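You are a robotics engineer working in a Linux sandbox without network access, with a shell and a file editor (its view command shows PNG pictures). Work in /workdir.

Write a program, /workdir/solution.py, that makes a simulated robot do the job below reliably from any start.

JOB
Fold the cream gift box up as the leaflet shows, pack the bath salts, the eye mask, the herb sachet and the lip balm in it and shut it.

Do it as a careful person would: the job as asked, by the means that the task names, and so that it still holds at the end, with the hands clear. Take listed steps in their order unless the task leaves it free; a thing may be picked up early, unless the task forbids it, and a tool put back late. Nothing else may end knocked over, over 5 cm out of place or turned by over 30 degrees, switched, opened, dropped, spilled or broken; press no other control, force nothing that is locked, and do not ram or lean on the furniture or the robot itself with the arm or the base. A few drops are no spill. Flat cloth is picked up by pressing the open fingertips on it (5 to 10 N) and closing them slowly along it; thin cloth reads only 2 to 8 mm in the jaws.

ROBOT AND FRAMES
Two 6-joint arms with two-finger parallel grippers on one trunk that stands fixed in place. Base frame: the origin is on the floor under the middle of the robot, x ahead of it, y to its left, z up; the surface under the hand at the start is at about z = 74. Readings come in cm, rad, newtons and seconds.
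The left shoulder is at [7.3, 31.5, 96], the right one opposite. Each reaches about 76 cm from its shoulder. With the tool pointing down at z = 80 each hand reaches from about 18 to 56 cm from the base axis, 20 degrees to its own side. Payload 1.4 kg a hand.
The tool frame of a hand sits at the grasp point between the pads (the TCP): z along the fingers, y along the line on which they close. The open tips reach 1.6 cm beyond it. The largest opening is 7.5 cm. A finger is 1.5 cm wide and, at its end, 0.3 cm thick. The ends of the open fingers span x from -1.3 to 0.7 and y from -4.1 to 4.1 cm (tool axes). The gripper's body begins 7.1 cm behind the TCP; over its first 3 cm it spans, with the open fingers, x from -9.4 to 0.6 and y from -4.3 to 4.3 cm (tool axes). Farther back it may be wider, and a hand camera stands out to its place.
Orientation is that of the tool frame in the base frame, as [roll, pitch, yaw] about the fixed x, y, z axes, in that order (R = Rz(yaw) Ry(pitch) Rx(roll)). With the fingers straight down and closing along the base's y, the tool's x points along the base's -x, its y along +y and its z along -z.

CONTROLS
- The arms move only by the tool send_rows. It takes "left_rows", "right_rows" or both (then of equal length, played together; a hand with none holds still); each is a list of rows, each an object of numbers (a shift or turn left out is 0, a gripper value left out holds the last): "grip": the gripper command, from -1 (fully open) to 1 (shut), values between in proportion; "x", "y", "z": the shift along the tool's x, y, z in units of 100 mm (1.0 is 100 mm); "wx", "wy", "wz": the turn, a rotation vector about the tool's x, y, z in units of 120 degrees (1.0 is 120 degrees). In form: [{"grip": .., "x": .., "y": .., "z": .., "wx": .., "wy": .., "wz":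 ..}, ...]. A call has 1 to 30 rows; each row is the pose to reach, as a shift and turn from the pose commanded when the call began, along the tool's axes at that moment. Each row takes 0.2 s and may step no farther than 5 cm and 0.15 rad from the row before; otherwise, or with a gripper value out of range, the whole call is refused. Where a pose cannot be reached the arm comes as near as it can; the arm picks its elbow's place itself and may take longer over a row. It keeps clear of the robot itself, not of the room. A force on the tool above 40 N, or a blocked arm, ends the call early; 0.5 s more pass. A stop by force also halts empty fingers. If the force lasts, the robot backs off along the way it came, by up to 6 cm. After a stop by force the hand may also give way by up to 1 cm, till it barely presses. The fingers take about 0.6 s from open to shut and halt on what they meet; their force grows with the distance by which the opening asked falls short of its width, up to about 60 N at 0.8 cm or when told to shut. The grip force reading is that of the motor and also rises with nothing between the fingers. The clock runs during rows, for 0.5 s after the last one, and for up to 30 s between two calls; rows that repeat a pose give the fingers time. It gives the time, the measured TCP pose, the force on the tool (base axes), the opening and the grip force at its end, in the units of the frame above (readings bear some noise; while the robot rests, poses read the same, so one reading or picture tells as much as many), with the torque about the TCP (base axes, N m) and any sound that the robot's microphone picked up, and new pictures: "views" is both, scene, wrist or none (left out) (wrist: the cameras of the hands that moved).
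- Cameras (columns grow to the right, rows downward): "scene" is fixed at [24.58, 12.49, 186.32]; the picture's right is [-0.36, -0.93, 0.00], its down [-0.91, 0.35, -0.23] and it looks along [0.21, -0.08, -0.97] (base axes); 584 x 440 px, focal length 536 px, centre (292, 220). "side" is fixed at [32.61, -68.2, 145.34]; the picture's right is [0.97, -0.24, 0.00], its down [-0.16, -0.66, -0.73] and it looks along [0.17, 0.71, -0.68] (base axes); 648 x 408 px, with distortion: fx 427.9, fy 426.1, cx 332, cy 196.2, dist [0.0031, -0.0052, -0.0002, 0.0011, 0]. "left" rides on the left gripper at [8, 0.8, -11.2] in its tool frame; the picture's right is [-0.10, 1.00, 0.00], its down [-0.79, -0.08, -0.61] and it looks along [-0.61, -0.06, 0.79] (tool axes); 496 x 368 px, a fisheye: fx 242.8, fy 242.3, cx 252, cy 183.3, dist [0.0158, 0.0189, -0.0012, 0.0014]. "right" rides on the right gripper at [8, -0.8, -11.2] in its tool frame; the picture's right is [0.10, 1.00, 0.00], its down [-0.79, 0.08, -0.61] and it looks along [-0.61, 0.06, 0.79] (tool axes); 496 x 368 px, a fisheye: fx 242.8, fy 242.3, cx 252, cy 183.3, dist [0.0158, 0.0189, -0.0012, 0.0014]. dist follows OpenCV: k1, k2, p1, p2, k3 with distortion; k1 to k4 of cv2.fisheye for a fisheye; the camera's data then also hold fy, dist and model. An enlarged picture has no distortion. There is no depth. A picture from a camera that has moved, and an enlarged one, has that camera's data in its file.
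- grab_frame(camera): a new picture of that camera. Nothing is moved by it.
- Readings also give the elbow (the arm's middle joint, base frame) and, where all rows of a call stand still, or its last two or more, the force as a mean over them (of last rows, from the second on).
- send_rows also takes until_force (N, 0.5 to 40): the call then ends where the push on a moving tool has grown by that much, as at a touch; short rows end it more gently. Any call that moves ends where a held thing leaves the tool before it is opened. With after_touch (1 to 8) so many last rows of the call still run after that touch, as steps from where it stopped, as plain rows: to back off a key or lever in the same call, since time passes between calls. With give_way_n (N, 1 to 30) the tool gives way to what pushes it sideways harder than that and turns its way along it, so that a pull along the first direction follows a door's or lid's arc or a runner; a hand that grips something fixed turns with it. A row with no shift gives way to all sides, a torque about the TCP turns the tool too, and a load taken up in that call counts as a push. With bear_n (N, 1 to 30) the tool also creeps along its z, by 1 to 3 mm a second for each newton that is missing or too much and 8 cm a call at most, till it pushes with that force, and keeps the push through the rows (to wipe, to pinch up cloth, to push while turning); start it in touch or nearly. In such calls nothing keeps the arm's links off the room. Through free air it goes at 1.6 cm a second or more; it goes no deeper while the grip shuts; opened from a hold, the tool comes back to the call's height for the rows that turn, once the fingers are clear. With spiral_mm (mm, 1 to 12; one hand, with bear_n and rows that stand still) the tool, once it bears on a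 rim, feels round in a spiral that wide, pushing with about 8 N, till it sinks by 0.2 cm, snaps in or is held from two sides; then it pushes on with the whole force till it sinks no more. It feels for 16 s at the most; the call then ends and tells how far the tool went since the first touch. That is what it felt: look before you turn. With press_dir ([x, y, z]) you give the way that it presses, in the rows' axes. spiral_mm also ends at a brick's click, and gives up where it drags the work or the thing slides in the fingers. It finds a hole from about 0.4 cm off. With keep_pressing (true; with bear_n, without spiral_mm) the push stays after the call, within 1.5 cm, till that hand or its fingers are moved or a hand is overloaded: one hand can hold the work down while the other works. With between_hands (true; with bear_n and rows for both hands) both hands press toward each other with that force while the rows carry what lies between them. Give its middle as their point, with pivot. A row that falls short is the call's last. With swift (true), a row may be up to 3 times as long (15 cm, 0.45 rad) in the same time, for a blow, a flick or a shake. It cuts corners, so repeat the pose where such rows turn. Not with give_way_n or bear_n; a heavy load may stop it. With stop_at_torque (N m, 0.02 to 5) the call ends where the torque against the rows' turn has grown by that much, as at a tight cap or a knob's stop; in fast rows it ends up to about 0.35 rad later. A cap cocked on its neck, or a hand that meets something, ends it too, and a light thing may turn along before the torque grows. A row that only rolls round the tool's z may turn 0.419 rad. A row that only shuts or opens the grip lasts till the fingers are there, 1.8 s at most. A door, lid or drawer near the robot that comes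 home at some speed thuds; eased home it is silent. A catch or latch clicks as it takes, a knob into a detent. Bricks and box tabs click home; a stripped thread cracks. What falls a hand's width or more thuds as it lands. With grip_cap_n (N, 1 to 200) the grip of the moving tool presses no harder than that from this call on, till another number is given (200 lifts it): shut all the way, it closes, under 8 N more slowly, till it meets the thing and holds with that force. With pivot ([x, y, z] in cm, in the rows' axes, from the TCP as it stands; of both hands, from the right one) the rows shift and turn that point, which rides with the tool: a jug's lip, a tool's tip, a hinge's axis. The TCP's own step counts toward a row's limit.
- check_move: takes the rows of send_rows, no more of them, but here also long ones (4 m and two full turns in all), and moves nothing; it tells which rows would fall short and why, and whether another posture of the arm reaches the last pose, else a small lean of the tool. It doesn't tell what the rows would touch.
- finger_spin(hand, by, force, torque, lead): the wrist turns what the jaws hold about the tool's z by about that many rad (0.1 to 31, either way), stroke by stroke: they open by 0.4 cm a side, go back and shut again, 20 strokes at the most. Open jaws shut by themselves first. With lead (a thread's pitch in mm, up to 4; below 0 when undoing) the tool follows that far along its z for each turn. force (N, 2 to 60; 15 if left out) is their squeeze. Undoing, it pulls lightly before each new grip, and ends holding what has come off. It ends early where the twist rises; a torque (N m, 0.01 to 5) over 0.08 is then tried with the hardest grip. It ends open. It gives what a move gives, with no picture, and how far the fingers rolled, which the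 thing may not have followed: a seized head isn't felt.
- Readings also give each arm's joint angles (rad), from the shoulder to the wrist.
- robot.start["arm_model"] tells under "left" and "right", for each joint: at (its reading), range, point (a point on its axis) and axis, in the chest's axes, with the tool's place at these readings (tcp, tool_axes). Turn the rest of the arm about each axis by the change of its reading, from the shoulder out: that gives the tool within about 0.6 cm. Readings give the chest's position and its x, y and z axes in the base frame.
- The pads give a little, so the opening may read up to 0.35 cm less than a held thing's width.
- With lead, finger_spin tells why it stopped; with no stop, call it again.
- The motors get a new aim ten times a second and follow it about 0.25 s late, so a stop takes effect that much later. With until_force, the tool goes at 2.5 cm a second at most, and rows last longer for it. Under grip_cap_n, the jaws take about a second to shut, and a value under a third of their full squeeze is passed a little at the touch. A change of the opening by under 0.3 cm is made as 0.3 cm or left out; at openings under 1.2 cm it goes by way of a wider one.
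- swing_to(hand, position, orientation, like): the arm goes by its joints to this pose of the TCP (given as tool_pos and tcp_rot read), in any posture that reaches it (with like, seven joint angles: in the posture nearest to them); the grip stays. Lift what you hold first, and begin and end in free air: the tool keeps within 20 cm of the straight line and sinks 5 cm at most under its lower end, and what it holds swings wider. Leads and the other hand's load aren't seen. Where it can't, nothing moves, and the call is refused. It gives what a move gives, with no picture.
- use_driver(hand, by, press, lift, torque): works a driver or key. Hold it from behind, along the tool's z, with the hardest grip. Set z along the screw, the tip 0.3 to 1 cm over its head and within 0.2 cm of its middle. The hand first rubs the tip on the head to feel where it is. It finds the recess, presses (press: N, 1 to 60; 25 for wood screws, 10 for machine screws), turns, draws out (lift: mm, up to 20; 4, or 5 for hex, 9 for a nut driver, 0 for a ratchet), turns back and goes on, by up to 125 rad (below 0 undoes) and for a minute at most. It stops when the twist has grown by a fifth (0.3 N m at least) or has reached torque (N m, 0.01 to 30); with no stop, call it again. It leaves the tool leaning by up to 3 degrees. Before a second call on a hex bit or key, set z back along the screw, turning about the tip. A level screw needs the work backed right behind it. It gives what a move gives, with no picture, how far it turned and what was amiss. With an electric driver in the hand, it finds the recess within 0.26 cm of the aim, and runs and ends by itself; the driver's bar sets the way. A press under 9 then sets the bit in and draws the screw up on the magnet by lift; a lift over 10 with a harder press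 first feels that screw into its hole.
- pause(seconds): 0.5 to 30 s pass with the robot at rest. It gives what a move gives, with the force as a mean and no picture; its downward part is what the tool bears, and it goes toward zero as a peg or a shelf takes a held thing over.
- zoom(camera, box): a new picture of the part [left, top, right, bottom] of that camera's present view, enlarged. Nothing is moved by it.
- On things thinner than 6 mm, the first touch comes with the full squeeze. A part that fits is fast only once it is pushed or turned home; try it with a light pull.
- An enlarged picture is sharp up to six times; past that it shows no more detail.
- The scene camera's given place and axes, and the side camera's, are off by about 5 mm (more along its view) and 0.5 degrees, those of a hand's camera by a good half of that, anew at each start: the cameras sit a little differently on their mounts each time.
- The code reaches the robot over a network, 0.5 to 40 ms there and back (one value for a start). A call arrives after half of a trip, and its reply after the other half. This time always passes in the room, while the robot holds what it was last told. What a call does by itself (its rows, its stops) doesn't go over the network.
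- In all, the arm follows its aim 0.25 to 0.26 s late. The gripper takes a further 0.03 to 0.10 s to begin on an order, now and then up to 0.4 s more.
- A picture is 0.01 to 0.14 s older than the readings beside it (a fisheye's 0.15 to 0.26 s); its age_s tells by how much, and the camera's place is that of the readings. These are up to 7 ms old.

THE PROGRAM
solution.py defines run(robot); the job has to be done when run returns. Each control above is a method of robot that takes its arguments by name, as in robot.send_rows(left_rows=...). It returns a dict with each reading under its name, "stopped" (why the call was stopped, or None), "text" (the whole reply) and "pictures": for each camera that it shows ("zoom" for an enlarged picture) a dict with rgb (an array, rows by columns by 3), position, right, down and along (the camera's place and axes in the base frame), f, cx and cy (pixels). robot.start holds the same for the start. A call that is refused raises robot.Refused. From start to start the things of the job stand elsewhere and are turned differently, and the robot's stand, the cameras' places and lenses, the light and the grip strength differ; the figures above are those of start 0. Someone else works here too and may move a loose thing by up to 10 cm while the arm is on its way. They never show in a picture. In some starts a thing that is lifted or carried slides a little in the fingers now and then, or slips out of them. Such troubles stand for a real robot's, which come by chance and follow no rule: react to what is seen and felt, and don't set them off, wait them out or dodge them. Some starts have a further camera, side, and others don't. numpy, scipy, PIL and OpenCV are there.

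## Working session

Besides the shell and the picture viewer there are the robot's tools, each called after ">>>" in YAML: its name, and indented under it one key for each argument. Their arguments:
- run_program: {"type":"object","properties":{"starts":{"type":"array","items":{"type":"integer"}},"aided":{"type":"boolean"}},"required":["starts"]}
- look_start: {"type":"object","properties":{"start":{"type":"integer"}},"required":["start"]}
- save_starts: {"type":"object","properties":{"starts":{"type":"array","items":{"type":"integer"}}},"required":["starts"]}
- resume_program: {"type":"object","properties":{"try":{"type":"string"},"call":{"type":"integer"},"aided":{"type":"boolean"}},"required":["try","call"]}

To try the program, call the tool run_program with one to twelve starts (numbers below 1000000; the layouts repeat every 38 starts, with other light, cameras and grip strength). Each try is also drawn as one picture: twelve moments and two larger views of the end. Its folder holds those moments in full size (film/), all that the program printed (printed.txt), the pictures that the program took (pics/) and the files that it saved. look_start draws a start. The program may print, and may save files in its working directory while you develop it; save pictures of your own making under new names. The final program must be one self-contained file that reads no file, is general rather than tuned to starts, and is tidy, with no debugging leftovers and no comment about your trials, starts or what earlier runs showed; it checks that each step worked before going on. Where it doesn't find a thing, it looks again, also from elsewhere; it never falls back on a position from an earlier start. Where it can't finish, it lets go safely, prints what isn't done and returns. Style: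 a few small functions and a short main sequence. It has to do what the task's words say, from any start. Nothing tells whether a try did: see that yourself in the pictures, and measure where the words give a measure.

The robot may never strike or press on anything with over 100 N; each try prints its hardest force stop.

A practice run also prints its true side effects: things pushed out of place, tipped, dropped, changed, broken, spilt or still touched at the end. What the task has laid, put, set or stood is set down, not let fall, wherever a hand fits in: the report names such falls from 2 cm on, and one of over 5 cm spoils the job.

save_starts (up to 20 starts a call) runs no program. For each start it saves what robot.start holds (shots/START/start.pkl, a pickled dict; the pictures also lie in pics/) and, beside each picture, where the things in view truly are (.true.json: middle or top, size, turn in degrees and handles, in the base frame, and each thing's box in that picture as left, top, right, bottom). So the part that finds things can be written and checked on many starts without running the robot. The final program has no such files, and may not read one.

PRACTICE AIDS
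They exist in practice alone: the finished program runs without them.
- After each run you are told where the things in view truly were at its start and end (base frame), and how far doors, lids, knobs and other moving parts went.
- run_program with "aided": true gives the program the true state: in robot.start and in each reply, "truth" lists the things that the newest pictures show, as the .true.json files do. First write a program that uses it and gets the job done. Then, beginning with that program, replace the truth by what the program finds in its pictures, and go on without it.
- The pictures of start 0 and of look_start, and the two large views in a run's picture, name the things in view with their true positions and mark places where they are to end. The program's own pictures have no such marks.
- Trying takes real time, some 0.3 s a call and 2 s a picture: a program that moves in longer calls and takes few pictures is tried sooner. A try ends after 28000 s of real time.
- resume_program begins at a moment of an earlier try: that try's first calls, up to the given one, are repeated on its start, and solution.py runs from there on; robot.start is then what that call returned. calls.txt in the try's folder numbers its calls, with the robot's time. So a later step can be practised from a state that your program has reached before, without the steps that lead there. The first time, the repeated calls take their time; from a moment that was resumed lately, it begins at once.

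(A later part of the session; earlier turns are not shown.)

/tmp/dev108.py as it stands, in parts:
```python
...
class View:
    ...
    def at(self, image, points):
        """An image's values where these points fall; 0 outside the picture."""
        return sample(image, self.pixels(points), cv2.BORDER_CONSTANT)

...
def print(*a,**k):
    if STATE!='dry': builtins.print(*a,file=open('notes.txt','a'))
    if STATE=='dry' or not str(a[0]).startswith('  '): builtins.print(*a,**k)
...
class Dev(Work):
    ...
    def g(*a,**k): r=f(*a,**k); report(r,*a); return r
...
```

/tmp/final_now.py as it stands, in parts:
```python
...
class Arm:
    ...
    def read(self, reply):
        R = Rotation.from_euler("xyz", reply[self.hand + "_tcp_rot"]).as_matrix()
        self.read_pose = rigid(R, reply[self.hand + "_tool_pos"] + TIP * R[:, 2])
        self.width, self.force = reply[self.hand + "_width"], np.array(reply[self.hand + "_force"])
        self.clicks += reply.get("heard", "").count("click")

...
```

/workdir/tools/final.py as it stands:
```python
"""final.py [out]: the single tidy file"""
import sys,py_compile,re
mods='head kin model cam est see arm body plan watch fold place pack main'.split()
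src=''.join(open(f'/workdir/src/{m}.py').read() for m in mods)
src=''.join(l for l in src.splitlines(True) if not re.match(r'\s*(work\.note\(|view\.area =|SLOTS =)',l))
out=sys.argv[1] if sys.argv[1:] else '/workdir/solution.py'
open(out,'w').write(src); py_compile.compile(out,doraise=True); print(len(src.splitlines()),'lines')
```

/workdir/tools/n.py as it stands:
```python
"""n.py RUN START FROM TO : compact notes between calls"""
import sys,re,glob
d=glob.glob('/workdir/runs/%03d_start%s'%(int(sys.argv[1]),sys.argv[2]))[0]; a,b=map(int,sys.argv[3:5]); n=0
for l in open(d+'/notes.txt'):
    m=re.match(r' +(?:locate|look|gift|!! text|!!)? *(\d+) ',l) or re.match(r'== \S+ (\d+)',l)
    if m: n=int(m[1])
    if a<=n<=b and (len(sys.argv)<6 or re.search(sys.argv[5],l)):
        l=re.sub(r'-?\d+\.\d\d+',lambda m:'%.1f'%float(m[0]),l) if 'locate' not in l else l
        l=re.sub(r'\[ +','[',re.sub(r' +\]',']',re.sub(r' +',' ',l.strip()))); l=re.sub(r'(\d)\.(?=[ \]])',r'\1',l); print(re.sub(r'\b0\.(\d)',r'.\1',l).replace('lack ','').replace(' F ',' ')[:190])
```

```bash
cd /workdir; python3 tools/final.py /tmp/final_now.py; cat /tmp/latchread.txt | cut -c1-100; python3 tools/n.py 134 2027 794 1041 | grep -v "^     " | cut -c1-220
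```

```text
2402 lines
('108', '535', np.True_, [91, 40, 82], 'off -0.8 -0.4 -1.2 top=40(80) ')
('108', '536', np.True_, [94, 40, 71], 'off 0.2 0.4 -0.2 f=94(90) top=')
('108', '540', np.True_, [100, 40, 80], 'off 0.7 0.4 0.7 f=100(90) top=')
('108', '542', np.True_, [93, 40, 94], 'off 0.1 -0.1 -0.2 top=40(81) i')
('108', '543', np.True_, [101, 40, 15], 'off 0.1 -0.1 0.0 f=101(90) top')
('108', '546', np.True_, [91, 40, 80], 'off -0.0 -0.2 -0.0 top=40(80) ')
('108', '548', np.True_, [94, 40, 75], 'off -0.0 0.5 -0.6 f=94(90) top')
('108', '549', np.True_, [93, 40, 73], 'off 0.0 0.4 -0.3 top=40(82) in')
('108', '556', np.True_, [85, 40, 75], 'off -0.8 0.2 -0.6 f=85(89) top')
('108', '563', np.True_, [90, 40, 20], 'off -1.0 -0.4 -0.4 top=40(81) ')
('108', '570', np.True_, [94, 40, 73], 'off -1.1 0.0 -0.3 f=94(90) top')
('108', '577', np.True_, [91, 40, 75], 'off 0.4 0.2 -0.2 top=40(80) in')
('127', '388', np.True_, [91, 40, 69], 'off 0.9 -0.3 -0.4 top=40(81) i')
('127', '410', np.True_, [93, 40, 90], 'off -0.8 0.2 0.6 top=40(82) in')
('127', '415', np.True_, [94, 40, 72], 'off -0.0 0.3 0.2 f=94(90) top=')
('127', '433', np.True_, [92, 40, 0], 'off 0.3 -0.1 -0.1 top=40(80) i')
('127', '524', np.True_, [93, 40, 94], 'off -0.6 0.1 0.4 top=40(81)')
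('127', '527', np.True_, [95, 40, 69], 'off -0.1 0.5 0.4 f=95(90) top=')
('127', '529', np.True_, [93, 40, -27], 'off -0.1 0.3 0.5 top=40(81) in')
('127', '536', np.True_, [94, 40, 68], 'off 0.1 0.4 0.5 f=94(90) top=4')
('127', '543', np.True_, [93, 40, 73], 'off 0.1 0.1 -0.2 top=40(79) in')
('127', '546', np.True_, [91, 40, 80], 'off 0.0 -0.1 0.5 top=40(79) in')
('127', '570', np.True_, [94, 40, 77], 'off -1.1 0.0 -0.2 bE+=84(70) f')
('127', '84', np.True_, [93, 40, 22], 'off 0.9 0.1 0.1 top=40(80) inn')
('130', '2010', np.True_, [100, 40, -8], 'off 0.5 0.0 -0.6 top=40(82) in')
('130', '2012', np.True_, [92, 40, 17], 'off 0.1 0.1 0.3 top=40(80) inn')
('130', '2015', np.True_, [92, 40, 77], 'off 0.3 0.1 0.1 inner=77(97) t')
('130', '2016', np.True_, [92, 40, 74], 'off -0.8 -0.5 0.2 top=40(82) i')
('130', '2017', np.True_, [94, 40, 85], 'off -1.0 -0.1 0.3 f=94(90) top')
locate 794 [.95, .98] moved .2 left [.3 -.33 -.39] off -1.1 -.7 .2 top=77(82) inner=102(97)
gift 794 bath salts left [.8 .7] [-.8 -.9 -.1 -1.1]
room bath salts 1.1 [-4.1 -3.2 1.2] true [-3.6 -3.1 1.3] 0
room bath salts 1.1 [-4.1 -3.2 1.2] true [-3.6 -3.1 1.3] 0
== pack 794 t=1336
== real 1651 cpu 140 [41.6 -9.5 139.2] off -1.1 -.7 .2 top=77(82) inner=102(97) | s+=89 fE+=90 bE+=85 f=90 top=82 inner=97 b=19 wing+=88 s-=89 fE-=90 flap=61 lid=21 wing-=89 bE-=83
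square 794
locate 799 [.97] moved .0 off -1.1 -.7 .3 bE+=74(85) top=77(82) inner=102(97)
locate 799 [.97] moved .0 off -1.1 -.7 .3 top=77(82) inner=102(97)
look 799 expected bE+=74 bE-=74 | off -1.1 -.7 .3 bE+=86(85) top=77(82) inner=102(97) bE-=84(83)
squared 799 off -1.1 -.7 .3 bE+=86(85) top=77(82) inner=102(97) bE-=84(83)
plan 3.4 at [41.6 -9.5 139.3] right (-2, -12, 1) pin (0, 24, 1) .5s
locate 802 [.97, .89] moved .1 left [-.09 -.37 -.08] off -1.1 -.8 .5 top=77(82) inner=102(97)
locate 806 [.97, .38, .97, .38] moved .1 right [-.4 .09 -0] off -1.1 -.7 .3 top=77(82) inner=102(97)
807 20>18 20>21 [-1.9 25.8 10.0] [-.1 .1 .1] [0 0 0]
808 20>21 20>21 [-2.0 23.0 10.3] [-.0 -.0 -.1] [0 .2 .1]
809 21>22 24>23 [-1.8 22.0 11.0] [-.2 -.1 .0] [0 .1 .2]
810 22>26 28>24 [-1.9 20.8 11.8] [-.1 .1 -.1] [0 0 .4]
811 23>30 32>24 [-1.8 19.8 12.3] [-.2 -.0 -.1] [0 0 .5]
812 24>33 36>26 [-1.8 18.7 12.7] [-.2 -.0 .0] [-0 -.2 .6]
813 26>37 39>26 [-1.6 17.6 13.1] [-.4 -.0 -.1] [-0 -.1 .7]
814 27>37 39>27 [-1.8 15.9 10.2] [-.2 .1 -.0] [0 -.2 .9]
815 28>36 39>27 [-1.6 14.4 7.1] [-.4 -0 .0] [0 -.2 1.1]
816 30>38 38>25 [-2.2 12.8 4.4] [.2 .3 -.2] [-0 -.1 1.4]
817 33>40 38>25 [-2.2 12.4 4.6] [.2 .3 -.3] [0 -.3 1.9]
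818 37>44 37>25 [-2.3 12.1 4.8] [.3 .3 -.4] [-0 -.6 2.4]
819 40>46 36>25 [-2.3 11.9 4.9] [.3 .3 -.4] [0 -1.2 3]
820 44>48 36>25 [-2.3 11.6 4.9] [.3 .2 -.1] [-0 -1.7 3.3]
821 47>51 37>25 [-2.2 11.3 5.1] [.2 .3 -.1] [0 -1.5 3.5]
822 51>55 37>25 [-2.3 10.9 5.4] [.3 .3 -.1] [0 -1.2 3.8]
823 54>58 38>25 [-2.3 10.6 5.6] [.3 .3 -.1] [0 -1.3 4]
824 58>61 38>25 [-2.3 10.3 5.7] [.3 .2 -.1] [0 -1.3 4.2]
825 62>65 39>25 [-2.2 10.0 5.8] [.2 .2 -.0] [-0 -1.1 4.4]
826 65>69 39>25 [-2.2 9.6 6.1] [.2 .3 -.1] [-0 -1 4.6]
827 69>70 40>25 [-2.1 9.4 5.7] [.1 -.0 .3] [0 -1.2 4.7]
828 73>75 41>25 [-2.1 8.9 5.9] [.1 .1 .2] [-0 -.1 4.8]
829 76>80 41>25 [-2.1 8.4 6.0] [.1 .2 .2] [-0 .3 4.9]
830 80>84 42>25 [-2.1 8.0 6.1] [.1 .2 .1] [-0 .5 5]
831 84>88 45>25 [-2.0 7.5 6.1] [.0 .0 .3] [0 .4 5]
832 87>90 47>28 [-2.0 7.2 6.1] [.0 -.3 .5] [0 .9 5]
833 91>90 50>30 [-2.0 6.7 6.2] [.0 -.5 .5] [0 2.1 4.9]
834 91>90 53>30 [-2.2 6.0 6.5] [.2 -.2 .2] [0 3.3 4.9]
835 91>90 56>34 [-2.2 5.9 6.4] [.2 -.4 .4] [0 3.2 4.8]
840 87>58 68>25 90>62 [.3 -5.6 10] [-.3 -.1 .5] [-.7 -.1 1.2]
locate 843 [.0, .22, .0, .05, .89, .14] moved inf left [-.7 5.36 .11] off -1.1 -.8 -.5 top=77(82) inner=102(97) b=88(46) lid=69(23)
Taking it up again: the box isn't as it was left
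locate 850 [.98] moved .0 off -1.2 -.7 -.4 top=77(82) inner=102(97)
locate 850 [.98] moved .0 off -1.2 -.7 -.4 top=77(82) inner=102(97)
locate 853 [.98, .99] moved .2 left [.43 .04 .03] off -1.0 -.8 -.6 top=77(82) inner=102(97)
locate 853 [.98, .99] moved .0 left [.03 -.01 .01] off -1.1 -.8 -.6 top=77(82) inner=102(97)
locate 855 [.98, .99] moved .0 left [-.01 -.01 .01] off -1.1 -.8 -.5 top=77(82) inner=102(97)
locate 855 [.98, .99] moved .0 left [0 0 0] off -1.1 -.8 -.5 top=77(82) inner=102(97)
look 855 expected b=45 lid=26 flap=61 | off -1.1 -.8 -.5 top=77(82) inner=102(97) b=46(46) flap=60(61) lid=24(23)
square 855
squared 855 off -1.1 -.8 -.5 bE+=86(86) top=77(82) inner=102(97) bE-=86(86)
plan 2.3 at [44.3 -5.1 149.5] right (0, 0, 1) pin (2, 24, 1) .3s
locate 858 [.99, .97] moved .2 left [.03 -.57 -.02] off -1.0 -.9 -.4 top=77(82) inner=102(97)
locate 862 [.91, .96] moved .2 right [-.03 -.05 .07] off -1.1 -.7 -.5 top=77(82) inner=102(97)
863 47>46 24>23 [.2 14.6 6.3] [-.2 -0 .3] [0 0 0]
864 47>49 24>23 [-.2 11.9 5.5] [.2 .2 -.2] [-0 .6 .2]
865 49>53 27>23 [-.2 11.5 5.8] [.2 .2 -.4] [0 .1 .9]
866 51>56 30>23 [-.1 11.1 5.9] [.1 .3 -.4] [-0 -.7 1.7]
867 53>59 32>23 [-.1 10.7 5.8] [.1 .4 -.3] [0 -1.4 2.6]
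868 56>62 35>23 [-.0 10.4 5.9] [.0 .4 -.3] [0 -1.6 3.5]
869 58>66 38>23 [-.0 10.0 6.0] [.0 .5 -.4] [-0 -1.9 4.3]
870 62>67 39>23 [.0 9.9 5.9] [-.0 .3 -.1] [0 -2.5 4.6]
871 65>69 39>23 [.2 9.8 5.5] [-.2 .1 .4] [0 -2.3 4.8]
872 69>77 40>23 [.2 9 5.9] [-.2 .4 .1] [-0 -.7 4.9]
873 73>80 41>23 [.2 8.6 6.0] [-.2 .4 .1] [0 -.5 5]
874 76>84 41>23 [.2 8.3 6.0] [-.2 .3 .2] [-0 -.5 5.1]
875 80>87 42>23 [.2 7.9 6.0] [-.2 .3 .2] [0 -.3 5.2]
876 84>90 45>24 [.3 7.5 6.0] [-.3 .0 .5] [-0 -.1 5.2]
877 87>90 47>27 [.3 7.3 6.0] [-.3 -.5 .6] [0 .9 5.2]
878 91>90 50>30 [.3 6.8 6.0] [-.3 -.6 .6] [-0 2.5 5]
879 91>90 53>31 [.1 6.3 6.3] [-.1 -.4 .5] [0 4 4.9]
880 91>90 56>32 [.2 6.1 6.4] [-.2 -.6 .4] [0 4.5 4.8]
885 87>57 68>24 90>62 [2.2 -5.8 10.0] [-.2 .0 .5] [-.1 -.9 3.6]
locate 888 [.23, .25, .43] moved inf left [-3.44 -22.36 -.19] off -5.0 -28.3 17.4 top=77(82) inner=102(97) b=87(47) lid=68(23)
Taking it up again: the box isn't as it was left
locate 895 [.99] moved .0 off -1.1 -.8 -.3 top=77(82) inner=102(97) flap=56(61)
locate 895 [.98] moved .0 off -1.1 -.7 -.2 top=77(82) inner=102(97) flap=56(61)
locate 898 [.98, .95] moved .3 left [.57 -.12 .28] off -.9 -.9 -.3 top=77(82) inner=102(97) lid=28(23)
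locate 898 [.97, .94] moved .0 left [.09 .02 .03] off -.8 -.9 -.3 top=77(82) inner=102(97) b=42(47) flap=56(61) lid=31(23)
locate 900 [.98, .96] moved .1 left [-.04 0 .03] off -.9 -.9 -.3 s+=85(89) top=77(82) inner=102(97)
locate 900 [.98, .95] moved .1 left [-.07 -.07 .01] off -.9 -.8 -.1 s+=84(89) top=77(82) inner=102(97) b=43(47) flap=56(61) lid=30(23)
look 900 expected b=47 lid=25 flap=60 | off -.9 -.8 -.1 s+=84(89) top=77(82) inner=102(97) b=43(47) flap=56(61) lid=30(23)
square 900
squared 900 off -.9 -.8 -.1 s+=84(89) bE+=85(86) top=77(82) inner=102(97) b=43(47) flap=56(61) lid=30(23) bE-=86(86)
plan 2.3 at [46.2 .6 158.9] right (0, 12, 1) pin (2, 12, 1) .3s
locate 903 [.98, .96] moved .2 left [.15 -.66 -.02] off -.8 -1.0 -.2 s+=84(89) top=77(82) inner=102(97) flap=56(61) lid=29(23)
locate 907 [.91, .69, .91, .69] moved .2 right [-.17 .05 .01] off -.9 -1.0 .0 s+=83(89) top=77(82) inner=102(97) flap=56(61) lid=28(23)
908 44>47 28>23 [.2 14.7 6.3] [-.2 -.1 .2] [0 0 0]
909 44>48 28>23 [-.2 12 5.5] [.2 .2 -.3] [-0 .4 .3]
910 48>52 30>23 [-.1 11.5 5.7] [.1 .3 -.3] [-0 -.3 1.3]
911 51>58 33>23 [-.1 10.9 5.9] [.1 .4 -.4] [-0 -.8 2.2]
912 55>62 35>23 [.1 10.5 6.0] [-.1 .5 -.4] [-0 -1.6 3.3]
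913 58>66 38>23 [.3 10.1 6.0] [-.3 .5 -.3] [0 -2.1 4.4]
914 62>68 39>23 [.4 9.9 5.8] [-.4 .3 -.0] [-0 -2.6 4.6]
915 65>70 39>23 [.5 9.7 5.5] [-.5 .1 .5] [0 -2.1 4.8]
916 69>78 40>23 [.5 8.9 5.8] [-.5 .6 .2] [-0 -.5 4.9]
917 73>81 41>23 [.6 8.5 6.0] [-.6 .5 .1] [-0 -.3 5]
918 76>85 41>23 [.6 8.2 6] [-.6 .4 .2] [-0 -.4 5.1]
919 80>88 42>23 [.6 7.9 6.0] [-.6 .3 .3] [-0 -.3 5.2]
920 84>90 45>24 [.6 7.6 5.9] [-.6 -.1 .5] [-0 .1 5.2]
921 87>90 47>27 [.6 7.6 5.9] [-.6 -.7 .7] [0 1.2 5.1]
922 87>90 47>29 [.9 7.4 6.0] [-.9 -.6 .6] [0 3.3 5.1]
923 91>90 50>31 [1.4 7.3 5.9] [-1.4 -1.1 .7] [-0 4.5 4.7]
924 91>91 50>32 [1.6 7.1 6.1] [-1.6 -.9 .6] [0 6.3 5.2]
925 91>91 53>34 [1.7 6.6 6.3] [-1.7 -.8 .4] [0 7.4 5.2]
926 91>91 56>36 [1.8 6.3 6.6] [-1.8 -.8 .2] [0 7.7 5.2]
931 87>84 68>23 90>132 [1.7 -6.0 11.4] [.3 .3 -.9] [4.9 -3.6 2.6]
locate 934 [.53, .71] moved 1.8 left [.21 .89 -.11] off -.6 -1.2 .5 s+=84(89) top=77(82) inner=102(97) b=94(60) flap=59(132) lid=84(24)
936 87>76 68>23 90>73 [1.9 -5.4 10.9] [.1 .3 -.4] [0 0 0]
937 87>76 68>23 90>73 [2.0 -4.6 10.3] [.0 -.5 -.1] [0 .7 1.1]
938 87>76 68>23 90>73 [2.3 -4.8 9.4] [-.3 -.1 .5] [-0 1.3 .8]
939 87>76 68>23 90>73 [2.3 -3.8 9.4] [-.3 -1.0 .2] [0 -.1 1.5]
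940 87>76 68>23 90>73 [2.2 -3.4 9.5] [-.2 -1.2 -.0] [0 .4 2.3]
941 87>76 68>23 90>73 [2.9 -3.2 8.0] [-.9 -1.1 1.4] [-0 1.7 3.2]
942 87>76 68>23 90>73 [2.7 -1.9 8.7] [-.7 -2.1 .5] [0 -.7 4.1]
943 87>76 68>23 90>73 [2.8 -2.1 8.4] [-.8 -1.7 .8] [-0 .6 4.1]
944 87>76 68>23 90>73 [2.8 -1.9 8.5] [-.8 -1.7 .7] [-0 .6 4.1]
945 87>76 68>23 90>73 [2.8 -2.0 8.5] [-.8 -1.6 .7] [0 .7 4.1]
946 87>75 72>23 90>73 [2.9 -2.3 7.9] [-.9 -1.6 .6] [-0 .7 3.9]
947 87>75 75>23 90>73 [2.9 -2.5 7.2] [-.9 -1.6 .5] [0 .6 3.7]
948 87>75 78>23 90>73 [2.7 -2.8 6.8] [-.7 -1.4 .2] [-0 .6 3.6]
949 87>75 82>23 90>73 [2.3 -3.1 6.2] [-.3 -1.2 .1] [-0 .8 3.4]
950 87>75 82>23 90>73 [3.1 -4.5 5.1] [-1.1 .0 1.4] [0 3 1]
951 87>74 82>23 90>73 [2.5 -4.6 6.4] [-.5 .4 .7] [0 3 0]
952 87>74 82>23 90>73 [2.6 -3.8 6.4] [-.6 -.1 1.1] [0 3 .7]
953 87>74 82>23 90>73 [2.6 -6.3 6.6] [-.6 -.1 1.3] [0 3 .5]
954 87>74 95>23 90>73 [3.5 -7.0 2.1] [-1.5 .3 2.2] [.2 -2 2]
locate 966 [.74, .73] moved 1.6 off -.9 -.9 .2 s+=84(89) top=77(82) inner=102(97) b=88(47) flap=86(73) lid=94(23)
Taking it up again: the tuck flap doesn't get behind the front wall
locate 968 [.99] moved .0 off -.9 -.8 .4 s+=84(89) top=77(82) inner=102(97) flap=56(73)
locate 968 [.98] moved .0 off -.9 -.8 .4 s+=83(89) top=77(82) inner=102(97) flap=68(73)
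locate 971 [.99, .95] moved .2 left [.47 -.13 .1] off -.7 -.9 .3 s+=83(89) top=77(82) inner=102(97)
locate 971 [.98, .95] moved .0 left [.04 0 .04] off -.8 -.9 .2 s+=83(89) top=77(82) inner=102(97) wing+=92(88)
locate 973 [.99, .95] moved .1 left [-.07 -.05 .01] off -.8 -.9 .3 s+=83(89) top=77(82) inner=102(97) wing+=93(88)
locate 973 [.98, .95] moved .0 left [-.01 -.01 .01] off -.8 -.9 .4 s+=82(89) top=77(82) inner=102(97) wing+=93(88)
look 973 expected b=46 lid=25 flap=58 | off -.8 -.9 .4 s+=82(89) top=77(82) inner=102(97) b=45(47) wing+=93(88) flap=70(73) lid=27(23)
square 973
squared 973 off -.8 -.9 .4 s+=82(89) bE+=85(86) top=77(82) inner=102(97) wing+=93(88) bE-=88(87)
plan 1.8 at [45.8 1.9 151.4] right (0, 12, 1) pin (0, 12, 1) .3s
locate 976 [.99, .93] moved .3 left [.27 -.56 .02] off -.7 -1.1 .4 s+=82(89) top=77(82) inner=102(97) wing+=93(88)
locate 980 [.91, .71, .91, .72] moved .2 right [-.23 .09 -.04] off -.8 -1.0 -.6 s+=82(89) top=77(82) inner=102(97)
981 46>47 26>23 [.3 14.7 6.3] [-.3 -.1 .2] [0 0 0]
982 46>50 26>23 [-.2 11.8 5.6] [.2 .3 -.3] [0 .5 .4]
983 48>53 28>23 [-.1 11.5 5.8] [.1 .3 -.4] [-0 -.2 1.1]
984 51>56 31>23 [-.1 11.1 5.9] [.1 .4 -.4] [0 -1 1.9]
985 53>59 33>23 [.0 10.8 5.8] [-.0 .4 -.3] [-0 -1.6 2.7]
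986 56>62 36>23 [.1 10.4 5.9] [-.1 .5 -.3] [0 -1.8 3.6]
987 58>66 38>23 [.2 10.2 5.9] [-.2 .4 -.3] [-0 -2 4.4]
988 62>67 39>23 [.2 9.9 5.6] [-.2 .3 .2] [-0 -2.3 4.6]
989 65>71 39>23 [.4 9.6 5.6] [-.4 .2 .3] [-0 -1.3 4.8]
990 69>78 40>23 [.4 8.9 6.1] [-.4 .6 -.1] [-0 -.3 4.8]
991 73>80 41>23 [.4 8.7 6.0] [-.4 .3 .2] [-0 -.8 4.9]
992 76>84 41>23 [.4 8.4 5.9] [-.4 .2 .3] [0 -.5 5.1]
993 80>88 42>23 [.4 8.0 5.9] [-.4 .2 .3] [-0 0 5.1]
994 84>90 45>24 [.5 7.7 6.0] [-.5 -.1 .5] [0 .4 5.1]
995 87>90 47>28 [.5 7.6 6.0] [-.5 -.7 .7] [-0 1.4 5]
996 87>90 47>29 [.7 7.5 6.0] [-.7 -.6 .6] [0 3.4 5.2]
997 91>90 50>31 [1.2 7.3 6.0] [-1.2 -1.1 .6] [0 4.8 4.7]
998 91>91 50>33 [1.5 7.0 6.2] [-1.5 -.8 .4] [0 6.6 5.4]
999 91>91 53>34 [1.8 6.5 6.6] [-1.8 -.7 .2] [0 7.2 5.6]
1000 91>91 56>36 [1.8 6.5 6.5] [-1.8 -.9 .3] [-0 7.2 5.9]
1001 91>91 56>36 [1.8 6.4 6.5] [-1.8 -.9 .3] [0 7.7 6.4]
1006 87>84 68>25 90>129 [-.4 -6.1 11.7] [.4 .3 -1.2] [0 -.1 3.5]
locate 1009 [.6, .26, .42] moved .4 left [-.44 -.06 .11] off -.9 -1.9 7.2 s+=82(89) top=77(82) inner=102(97) b=96(59) flap=70(129) lid=77(25)
1011 87>72 68>23 90>129 [-.2 -5.0 10.4] [.2 -0 -.2] [0 0 0]
1012 87>72 68>23 90>129 [.1 -4.9 9.9] [-.1 -0 .1] [0 .5 .3]
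1013 87>72 68>23 90>129 [-.0 -4.7 9.7] [.0 -.1 -.0] [0 .3 .2]
1014 87>72 68>23 90>129 [.2 -3.8 8.9] [-.2 -.7 .5] [0 .4 1.4]
1015 87>72 68>23 90>129 [.3 -2.7 9.1] [-.3 -1.5 .2] [0 -.2 2.6]
1016 87>72 68>23 90>129 [.6 -2.3 8.5] [-.6 -1.7 .8] [0 .9 3.9]
1017 87>72 68>23 90>129 [.5 -2.2 8.6] [-.5 -1.6 .6] [-0 .8 4]
1018 87>72 68>23 90>129 [.2 -2.1 8.6] [-.2 -1.6 .6] [-0 1 4]
1019 87>72 68>23 90>129 [.2 -2.1 8.7] [-.2 -1.6 .6] [0 1.1 4]
1020 87>72 72>23 90>129 [.2 -2.5 8.1] [-.2 -1.4 .4] [0 1.2 3.8]
1021 87>72 75>23 90>129 [.1 -2.8 7.3] [-.1 -1.3 .5] [-0 1.3 3.6]
1022 87>72 78>23 90>129 [.1 -2.8 6.8] [-.1 -1.4 .1] [0 .8 3.5]
1023 87>72 82>23 90>129 [.4 -3.0 6.0] [-.4 -1.2 .2] [-0 1.2 3.3]
1024 87>72 82>23 90>129 [.7 -4.4 5.2] [-.7 -.0 1.4] [0 3 1]
1025 87>72 82>23 90>129 [.3 -4.5 6.5] [-.3 .3 .6] [-0 3 0]
1026 87>72 82>23 90>129 [.5 -3.9 6.5] [-.5 -.0 1.0] [0 3 .4]
1027 87>72 82>23 90>129 [.7 -6.5 6.6] [-.7 .1 1.3] [0 3 .3]
1028 87>72 95>23 90>129 [1.5 -6.9 1.9] [-1.5 .2 2.4] [-1.1 .3 1.8]
locate 1040 [.72, .72] moved 2.5 off -.8 -1.0 .0 s+=82(89) top=77(82) inner=102(97) b=88(47) flap=86(74) lid=94(23)
TROUBLE the tuck flap doesn't get behind the front wall
== trouble 1041 t=1730
== real 2162 cpu 187 [45.5 3.0 144.9] off -.9 -.9 -.1 s+=82(89) top=77(82) inner=102(97) flap=60(74) | s+=89 fE+=90 bE+=87 f=90 top=82 inner=97 b=47 wing+=88 s-=89 fE-=90 flap=74 lid=23 wing
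```

```bash
cd /workdir; grep -n "def lowering_steps" -A18 old/src_129/pack.py; grep -n "def swing_lid_over" -A14 old/src_129/pack.py; cat > tools/swing.py <<'EOF'
"""swing.py RUNS: end of the lid's swing and the hand-over"""
import sys,glob,re
for run in sys.argv[1:]:
  for d in sorted(glob.glob('runs/%03d_*'%int(run))):
    try: L=open(d+'/notes.txt').read().split('\n')
    except: continue
    rows=[]
    for l in L:
        m=re.match(r'\s+(\d+) (\d+)>(\S+) (\d+)>(\S+) \[(.*?)\] lack \[(.*?)\] F \[(.*?)\]',l)
        if m: rows.append(m)
        m=re.match(r'\s+(\d+) 87>(\S+) 68>(\S+) 90>(\S+) \[(.*?)\] lack \[(.*?)\]',l)
        if m and rows and int(m[1])-int(rows[-1][1])<8:
            f=lambda s:' '.join('%.1f'%float(v) for v in s.split())
            r=rows[-1]; at=lambda a:next((x[5] for x in rows[-26:] if int(m[1])-int(x[1])<32 and float(x[3])>=a),'-')
            print(d[5:],'lid at back 50,65,80,88:',at(50),at(65),at(80),at(88),'| end',r[2],r[3],r[4],r[5],'pos',f(r[6]),'lack',f(r[7]),'F',f(r[8]),'| over',m[2],m[3],m[4]); rows=[]
EOF
python3 tools/swing.py 127 130 131 134
```

```text
217:def lowering_steps(now, spot, pitch, camera):
218-    """Shut fingers push on the lid close to the hinge: the wings clear the ears only once the back wall is upright.
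219-    A lid that lies too low for that is first raised by its far end."""
220-    slope, steps = now["back"] + now["lid"], []
221-    stops = [(now["back"], now["lid"], min(slope - 120, -25), 2.9, 0)]
222-    if slope < 56:
223-        stops = [(now["back"], now["lid"], -56, 13.5, 0), (32, 30, -56, 12, 0.5), (38, 34, -50, 2.2, 2)]
224-    stops += [(back, max(lid, now["lid"]), roll, 2.9, load) for back, lid, roll, load in
225-              ((58, 42, -32, 3.5), (91, 50, -25, 5), (91, 56, -25, 5.3)) if back > min(now["back"] + 10, 80)]
226-    for back, lid, roll, lever, load in stages(*stops, by=4):
227-        angles = {"back": back, "lid": lid}
228-        panel = folded(angles)["lid"]
229-        steps.append(Step(rigid(rolled(roll, pitch, camera), carry(panel, [spot, 12.8 + lever, -0.05])), 0.0, angles, panel[:3, :3], load))
230-    return [steps[0]._replace(pose=shifted(steps[0].pose, steps[0].axes @ [0, 2, -2])), *steps]
231-
232-
233-def behind_wall(spot, pitch, camera):
234-    return rigid(rolled(-28, pitch, camera), [spot, 8.2, 3.7])
235-
273:def swing_lid_over(work, arm, option, stop):
274-    """The other hand stands before the front wall: till the lid can be pressed downward, the box would slide off."""
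275-    stand_back(work, arm)
276-    travel(work, arm.partner, work.belief.box @ shifted(stop, [0, -1.8, 0]), 0)
277-    aim(work, arm.partner)
278-    arm.partner.move(work.belief.box @ stop, pace=0.4)
279-    travel(work, arm, work.belief.box @ lowering_steps(work.belief.angles, *option)[0].pose, 0)
280-    aim(work, arm)
281-    work.expected = dict(SPRUNG_OPEN)
282-    if not sweep(work, arm, lowering_steps(work.belief.angles, *option), stuck=2.0):
283-        raise Trouble("the lid catches on the walls")
284-    arm.follow([arm.wanted] * 3, push=work.turned([0, -1.5, -6]))
285-
286-
287-def take_lid_over(work, arm, option, stop):
127_start388 lid at back 50,65,80,88: 37 39 45 48 | end 91 90 56 56 pos -1.9 5.4 6.8 lack -0.1 0.1 0.0 F -0.0 -0.7 5.5 | over 90 64 59
127_start410 lid at back 50,65,80,88: 35 36 40 43 | end 91 90 56 58 pos -2.0 5.6 6.7 lack 0.0 -0.1 0.1 F 0.0 0.1 5.4 | over 90 63 60
127_start415 lid at back 50,65,80,88: 40 43 46 49 | end 91 90 56 64 pos 0.4 5.3 6.4 lack -0.4 0.2 0.4 F -0.0 -0.2 5.5 | over 90 67 61
127_start433 lid at back 50,65,80,88: 40 47 52 54 | end 91 90 56 62 pos -2.2 5.2 6.6 lack 0.2 0.3 0.1 F -0.0 -1.6 5.6 | over 90 66 61
127_start524 lid at back 50,65,80,88: 37 39 44 47 | end 91 90 56 59 pos -2.0 5.5 6.7 lack -0.0 -0.0 0.1 F -0.0 -0.3 5.5 | over 90 65 60
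127_start527 lid at back 50,65,80,88: 38 42 43 48 | end 91 90 56 59 pos -2.0 5.6 6.7 lack -0.0 -0.1 0.1 F 0.0 0.3 5.4 | over 90 67 61
127_start529 lid at back 50,65,80,88: 38 39 49 51 | end 91 90 56 65 pos -2.1 5.3 6.5 lack 0.1 0.2 0.3 F -0.0 -0.9 5.6 | over 90 67 60
127_start536 lid at back 50,65,80,88: 40 44 48 51 | end 91 90 56 61 pos -2.0 5.4 6.7 lack -0.0 0.1 0.1 F -0.0 -0.8 5.5 | over 90 64 60
127_start543 lid at back 50,65,80,88: 39 43 48 51 | end 91 90 56 58 pos -2.2 5.3 6.7 lack 0.2 0.2 0.1 F -0.0 -0.9 5.5 | over 90 65 60
127_start546 lid at back 50,65,80,88: 32 32 34 36 | end 91 90 56 59 pos 2.2 5.5 6.6 lack -0.2 -0.0 0.2 F 0.0 -0.2 5.6 | over 90 65 61
127_start570 lid at back 50,65,80,88: 38 42 46 47 | end 91 90 56 62 pos 0.1 5.5 6.5 lack -0.1 -0.0 0.2 F -0.0 0.5 5.3 | over 90 64 57
127_start84 lid at back 50,65,80,88: 31 33 34 35 | end 91 90 56 55 pos 0.3 5.6 6.7 lack -0.3 -0.1 0.1 F -0.0 0.9 5.3 | over 90 65 62
130_start2010 lid at back 50,65,80,88: 32 32 35 38 | end 91 90 56 61 pos -2.0 5.8 6.5 lack -0.0 -0.3 0.3 F 0.0 1.7 5.2 | over 90 65 61
130_start2012 lid at back 50,65,80,88: 35 40 41 44 | end 91 90 56 56 pos -2.1 5.4 6.7 lack 0.1 0.1 0.1 F 0.0 -0.5 5.5 | over 90 64 61
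130_start2015 lid at back 50,65,80,88: 68 60 - - | end 91 66 56 60 pos -1.8 6.3 8.0 lack -0.2 -0.8 -1.2 F -0.0 1.7 15.8 | over 34 48 66
130_start2016 lid at back 50,65,80,88: 39 41 50 52 | end 91 90 56 63 pos -2.1 5.3 6.6 lack 0.1 0.2 0.2 F -0.0 -0.9 5.5 | over 90 65 60
130_start2017 lid at back 50,65,80,88: 31 31 34 36 | end 91 90 56 53 pos -1.9 5.7 6.8 lack -0.1 -0.1 0.0 F -0.0 0.5 5.6 | over 90 65 61
131_start2015 lid at back 50,65,80,88: 45 44 44 44 | end 91 90 56 53 pos -1.9 6.2 6.5 lack -0.1 -0.7 0.3 F -0.0 3.6 5.5 | over 90 62 61
134_start2023 lid at back 50,65,80,88: 33 33 35 35 | end 91 90 56 50 pos 2.2 5.7 6.6 lack -0.2 -0.2 0.2 F 0.0 2.3 5.3 | over 90 63 62
134_start2026 lid at back 50,65,80,88: 32 32 32 32 | end 91 90 56 46 pos -2.0 5.8 6.6 lack -0.0 -0.3 0.2 F -0.0 3.7 5.0 | over 90 62 63
134_start2027 lid at back 50,65,80,88: 25 25 25 25 | end 91 90 56 34 pos -2.2 5.9 6.4 lack 0.2 -0.4 0.4 F 0.0 3.2 4.8 | over 58 25 62
134_start2027 lid at back 50,65,80,88: 23 23 23 24 | end 91 90 56 32 pos 0.2 6.1 6.4 lack -0.2 -0.6 0.4 F 0.0 4.5 4.8 | over 57 24 62
134_start2027 lid at back 50,65,80,88: 23 23 23 23 | end 91 91 56 36 pos 1.8 6.3 6.6 lack -1.8 -0.8 0.2 F 0.0 7.7 5.2 | over 84 23 132
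134_start2027 lid at back 50,65,80,88: 23 23 23 23 | end 91 91 56 36 pos 1.8 6.4 6.5 lack -1.8 -0.9 0.3 F 0.0 7.7 6.4 | over 84 25 129
```

```bash
cd /workdir; cat > tools/swing2.py <<'EOF'
import sys,glob,re,pickle
out=[]
for run in sys.argv[1:]:
  for d in sorted(glob.glob('runs/%03d_*'%int(run))):
    try: L=open(d+'/notes.txt').read().split('\n')
    except: continue
    i=next((k for k,l in enumerate(L) if l.startswith('== pack')),None)
    if i is None: continue
    rows=[]
    for l in L[i:]:
        m=re.match(r'\s+(\d+) (\d+)>(\S+) (\d+)>(\S+) \[(.*?)\] lack \[(.*?)\] F \[(.*?)\]',l)
        if m: rows.append(m)
        elif rows and not l.strip().startswith('!!'): break
    if not rows: continue
    t=L[i+1].split('|')[-1]; g=lambda k:int(re.search(r' %s=(-?\d+)'%k,t)[1])
    at=lambda a:next((x[5] for x in rows if float(x[3])>=a),'-')
    out.append((g('lid')-g('b'),g('lid'),g('b'),f"{d[5:].replace('_start',':')} seen {rows[0][4]} {rows[0][2]} | {at(40)} {at(50)} {at(65)} {at(80)} {rows[-1][5]}"))
out.sort(key=lambda o:o[1])
for k in range(0,len(out),2): print('     '.join('%d %d %-42s'%o[1:] for o in out[k:k+2]))
EOF
python3 tools/swing2.py 102 103 104 105 107 108 127 130 134
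```

```text
20 16 105:425 seen 21 16 | 29 28 28 32 47            20 12 105:442 seen 24 9 | 31 29 29 31 47        
20 12 108:542 seen 23 11 | 31 29 28 31 51            21 12 104:414 seen 22 12 | 32 30 30 32 48       
21 12 107:518 seen 18 15 | 31 30 30 32 46            21 19 134:2027 seen 20 20 | 25 25 25 25 34      
22 13 105:420 seen 24 12 | 34 32 32 35 48            22 12 105:424 seen 21 13 | 34 32 32 36 51       
22 19 108:535 seen 22 20 | 28 28 28 32 55            22 12 127:546 seen 25 10 | 34 32 32 34 59       
23 12 102:392 seen 25 12 | 34 32 32 36 51            23 12 102:397 seen 24 12 | 36 35 37 39 49       
23 13 130:2010 seen 23 13 | 34 32 32 35 61           23 18 130:2017 seen 14 25 | 31 31 31 34 53      
24 12 102:399 seen 18 17 | 34 33 35 37 48            24 12 103:409 seen 25 13 | 37 35 37 43 49       
24 10 104:403 seen 23 11 | - - - - 79                24 12 105:449 seen 21 14 | 35 34 36 37 49       
24 12 107:515 seen 21 14 | 37 37 39 42 58            24 12 107:531 seen 25 12 | 34 34 34 38 56       
24 17 108:556 seen 24 17 | 33 33 35 37 57            24 18 127:84 seen 22 20 | 31 31 33 34 55        
25 13 102:385 seen 25 14 | 38 35 37 42 54            25 12 102:395 seen 25 14 | 35 35 36 42 53       
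25 12 102:400 seen 24 15 | 36 35 36 42 55            25 13 103:410 seen 24 15 | 36 34 35 39 52       
25 18 105:418 seen 26 17 | 34 33 36 37 48            25 12 105:427 seen 25 12 | 38 36 38 45 52       
25 12 105:431 seen 25 12 | 38 35 35 38 52            25 13 108:540 seen 25 13 | 36 34 36 39 58       
25 13 127:410 seen 24 14 | 37 35 36 40 58            25 12 130:2012 seen 25 12 | 35 35 40 41 56      
26 12 102:387 seen 27 13 | 37 37 42 45 54            26 12 102:389 seen 26 13 | 38 36 40 45 55       
26 10 102:401 seen 23 13 | 45 46 54 55 60            26 13 104:394 seen 27 11 | 37 36 39 40 52       
26 12 105:423 seen 26 12 | 38 36 40 41 53            26 13 105:433 seen 33 8 | 38 38 40 45 52        
26 13 107:514 seen 26 13 | 37 36 39 41 57            26 13 107:524 seen 26 13 | 38 36 38 44 58       
26 12 107:525 seen 28 10 | 41 39 43 44 56            26 12 107:527 seen 26 12 | 38 36 39 46 60       
26 11 107:530 seen 27 11 | 37 37 43 46 58            26 13 108:543 seen 22 16 | 37 35 37 43 58       
26 13 108:549 seen 25 12 | 37 35 38 41 60            26 13 127:388 seen 26 14 | 40 37 39 45 56       
26 12 127:524 seen 27 12 | 39 37 39 44 59            26 13 134:2026 seen 26 13 | 32 32 32 32 46      
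27 13 102:386 seen 28 12 | 40 40 42 47 56            27 5 103:381 seen 28 5 | 40 40 43 50 62        
27 13 103:383 seen 28 13 | 37 37 38 47 58            27 13 103:396 seen 28 13 | 38 38 40 46 53       
27 13 103:407 seen 28 14 | 37 37 40 44 52            27 13 105:430 seen 27 14 | 38 38 42 50 56       
27 13 107:528 seen 24 15 | 39 37 42 44 62            27 13 107:533 seen 24 15 | 38 38 43 44 62       
27 12 108:546 seen 28 11 | 40 40 46 50 62            27 13 108:577 seen 27 12 | 39 37 39 50 60       
27 13 127:527 seen 27 14 | 40 38 42 43 59            27 13 127:529 seen 26 13 | 40 38 39 49 65       
27 13 127:536 seen 31 10 | 40 40 44 48 61            27 12 127:543 seen 25 14 | 39 39 43 48 58       
27 14 127:570 seen 27 15 | 40 38 42 46 62            27 13 134:2023 seen 26 14 | 33 33 33 35 50      
28 12 102:382 seen 29 13 | 42 42 50 57 59            28 12 102:398 seen 21 18 | 41 40 45 48 61       
28 13 103:391 seen 29 13 | 38 38 42 53 54            28 11 103:402 seen 29 13 | 41 40 47 56 60       
28 12 103:408 seen 18 19 | 39 39 42 48 56            28 12 104:390 seen 28 13 | 41 41 44 50 56       
28 12 104:415 seen 29 13 | 41 41 44 48 55            28 13 104:417 seen 27 12 | 40 40 46 46 65       
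28 12 105:441 seen 24 16 | 40 40 44 49 54            28 13 107:526 seen 28 13 | 40 40 44 54 61       
28 13 107:529 seen 28 13 | 40 38 43 46 61            28 13 108:536 seen 26 14 | 40 40 45 48 61       
28 12 108:548 seen 28 12 | 41 41 44 46 62            28 16 108:570 seen 27 17 | 39 38 40 43 62       
28 13 127:415 seen 28 13 | 40 40 43 46 64            28 12 127:433 seen 24 15 | 40 40 47 52 62       
28 13 130:2016 seen 28 13 | 42 39 41 50 63           29 13 103:405 seen 20 19 | 42 42 47 53 58       
29 13 104:384 seen 29 14 | 42 42 48 57 58            29 11 104:388 seen 28 13 | 46 47 55 60 62       
29 12 108:563 seen 28 13 | 43 43 47 48 61            31 12 104:416 seen 30 13 | 49 50 51 59 64       
32 9 104:393 seen 32 10 | 58 64 60 56 60            32 12 130:2015 seen 24 17 | 68 68 60 - 60       
```

```bash
cd /workdir; cat > tools/swing3.py <<'EOF'
import sys,glob,re,numpy as np
for run in sys.argv[1:]:
  for d in sorted(glob.glob('runs/%s*'%run)):
    L=open(d+'/notes.txt').read().split('\n')
    i=next((k for k,l in enumerate(L) if l.startswith('== pack')),0); rows=[]
    for l in L[i:]:
        m=re.match(r'\s+(\d+) (\d+)>(\S+) (\d+)>(\S+) \[(.*?)\] lack \[(.*?)\] F \[(.*?)\]',l)
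        if m: rows.append(m)
        elif rows and not l.strip().startswith('!!'): break
    def show(x):
        b,l=np.radians([float(x[3]),float(x[5])]); p=np.array(x[6].split(),float)
        return '%s/%s:%.1f'%(x[3],x[5],(p[2]-4.9*np.sin(b))/np.sin(b+l))
    pick=[rows[k] for k in(6,7,8,9,10)]+[next((x for x in rows if float(x[3])>=a),rows[-1]) for a in(50,65,80,88)]+rows[-1:]
    print(d[5:].replace('_start',':'),*map(show,pick))
EOF
python3 tools/swing3.py 127_start5 130 131 134 104_start393 104_start388 107_start518
```

```text
127:524 30/34:12.2 32/37:8.7 34/38:5.6 41/39:2.4 43/37:2.5 52/37:2.8 68/39:3.0 82/44:3.2 90/47:3.3 90/59:3.6
127:527 25/40:12.1 27/44:9.1 32/44:5.9 40/40:2.4 43/38:2.7 50/38:2.7 67/42:2.9 80/43:3.1 90/48:3.2 90/59:3.6
127:529 28/36:12.3 29/39:9.0 34/40:5.7 41/40:2.4 43/38:2.7 53/38:2.9 67/39:2.8 81/49:3.3 89/51:3.5 90/65:3.9
127:536 26/34:12.3 28/36:12.3 30/38:9.1 33/40:5.6 38/41:2.5 52/40:3.0 66/44:3.0 81/48:3.2 89/51:3.5 90/61:3.8
127:543 27/37:12.2 29/40:9.0 32/42:5.8 38/40:2.5 40/39:2.8 51/39:3.0 65/43:3.0 83/48:3.2 90/51:3.3 90/58:3.3
127:546 26/32:12.5 28/34:12.4 32/36:9.2 36/36:5.4 40/34:2.4 50/32:2.6 66/32:3.0 80/34:2.9 88/36:3.1 90/59:3.3
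127:570 23/43:12.5 26/45:8.9 33/42:5.7 42/40:2.2 45/38:2.5 52/38:2.5 68/42:2.8 82/46:3.2 90/47:3.3 90/62:3.5
130:2010 28/36:12.1 33/36:8.8 36/35:5.4 45/34:2.1 46/32:2.7 50/32:2.7 65/32:2.3 82/35:2.8 90/38:2.9 90/61:3.4
130:2012 27/31:12.5 30/32:12.3 31/35:8.8 34/37:5.9 38/37:2.6 52/35:2.9 65/40:2.9 82/41:3.0 89/44:3.1 90/56:3.1
130:2015 18/53:9.6 20/58:6.4 22/69:3.5 23/69:3.9 25/69:3.9 51/68:4.1 65/60:4.2 66/60:4.3 66/60:4.3 66/60:4.3
130:2016 25/41:12.4 26/43:9.1 30/44:5.8 40/42:2.5 42/39:2.6 52/39:2.9 68/41:2.9 80/50:3.3 88/52:3.5 90/63:3.8
130:2017 33/34:8.7 38/34:5.6 40/31:2.5 43/31:2.6 47/31:2.7 51/31:2.7 65/31:3.0 81/34:2.8 88/36:2.9 90/53:3.1
131:2015 18/48:12.4 18/51:9.1 20/54:5.5 21/54:2.4 21/53:2.7 50/45:2.3 68/44:1.6 81/44:1.8 89/44:2.0 90/53:2.6
134:2023 29/34:11.5 29/35:8.2 29/35:5.0 29/33:1.6 33/33:1.6 51/33:1.2 65/33:1.3 81/35:1.6 90/35:1.7 90/50:2.7
134:2026 27/32:12.0 30/33:11.5 29/34:8.0 30/35:4.7 29/32:1.6 50/32:1.4 66/32:1.5 80/32:1.3 88/32:1.4 90/46:2.5
134:2027 37/26:11.4 37/27:8.0 36/27:4.8 38/25:1.5 40/25:1.6 51/25:1.3 65/25:1.4 80/25:1.2 88/25:1.4 90/34:1.8
104:393 19/43:12.6 20/46:12.6 21/52:9.5 23/57:6.4 26/62:2.8 52/64:3.5 65/60:3.6 90/56:4.3 90/56:4.3 87/60:4.3
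104:388 24/40:12.6 26/43:9.2 28/46:6.1 32/49:2.8 36/46:3.0 53/47:3.4 68/55:3.4 82/60:3.6 85/62:3.6 85/62:3.6
107:518 33/31:12.0 35/31:8.6 38/32:5.6 40/31:2.6 42/30:2.6 52/30:2.9 65/30:2.7 80/32:2.8 88/32:2.5 90/46:2.7
```

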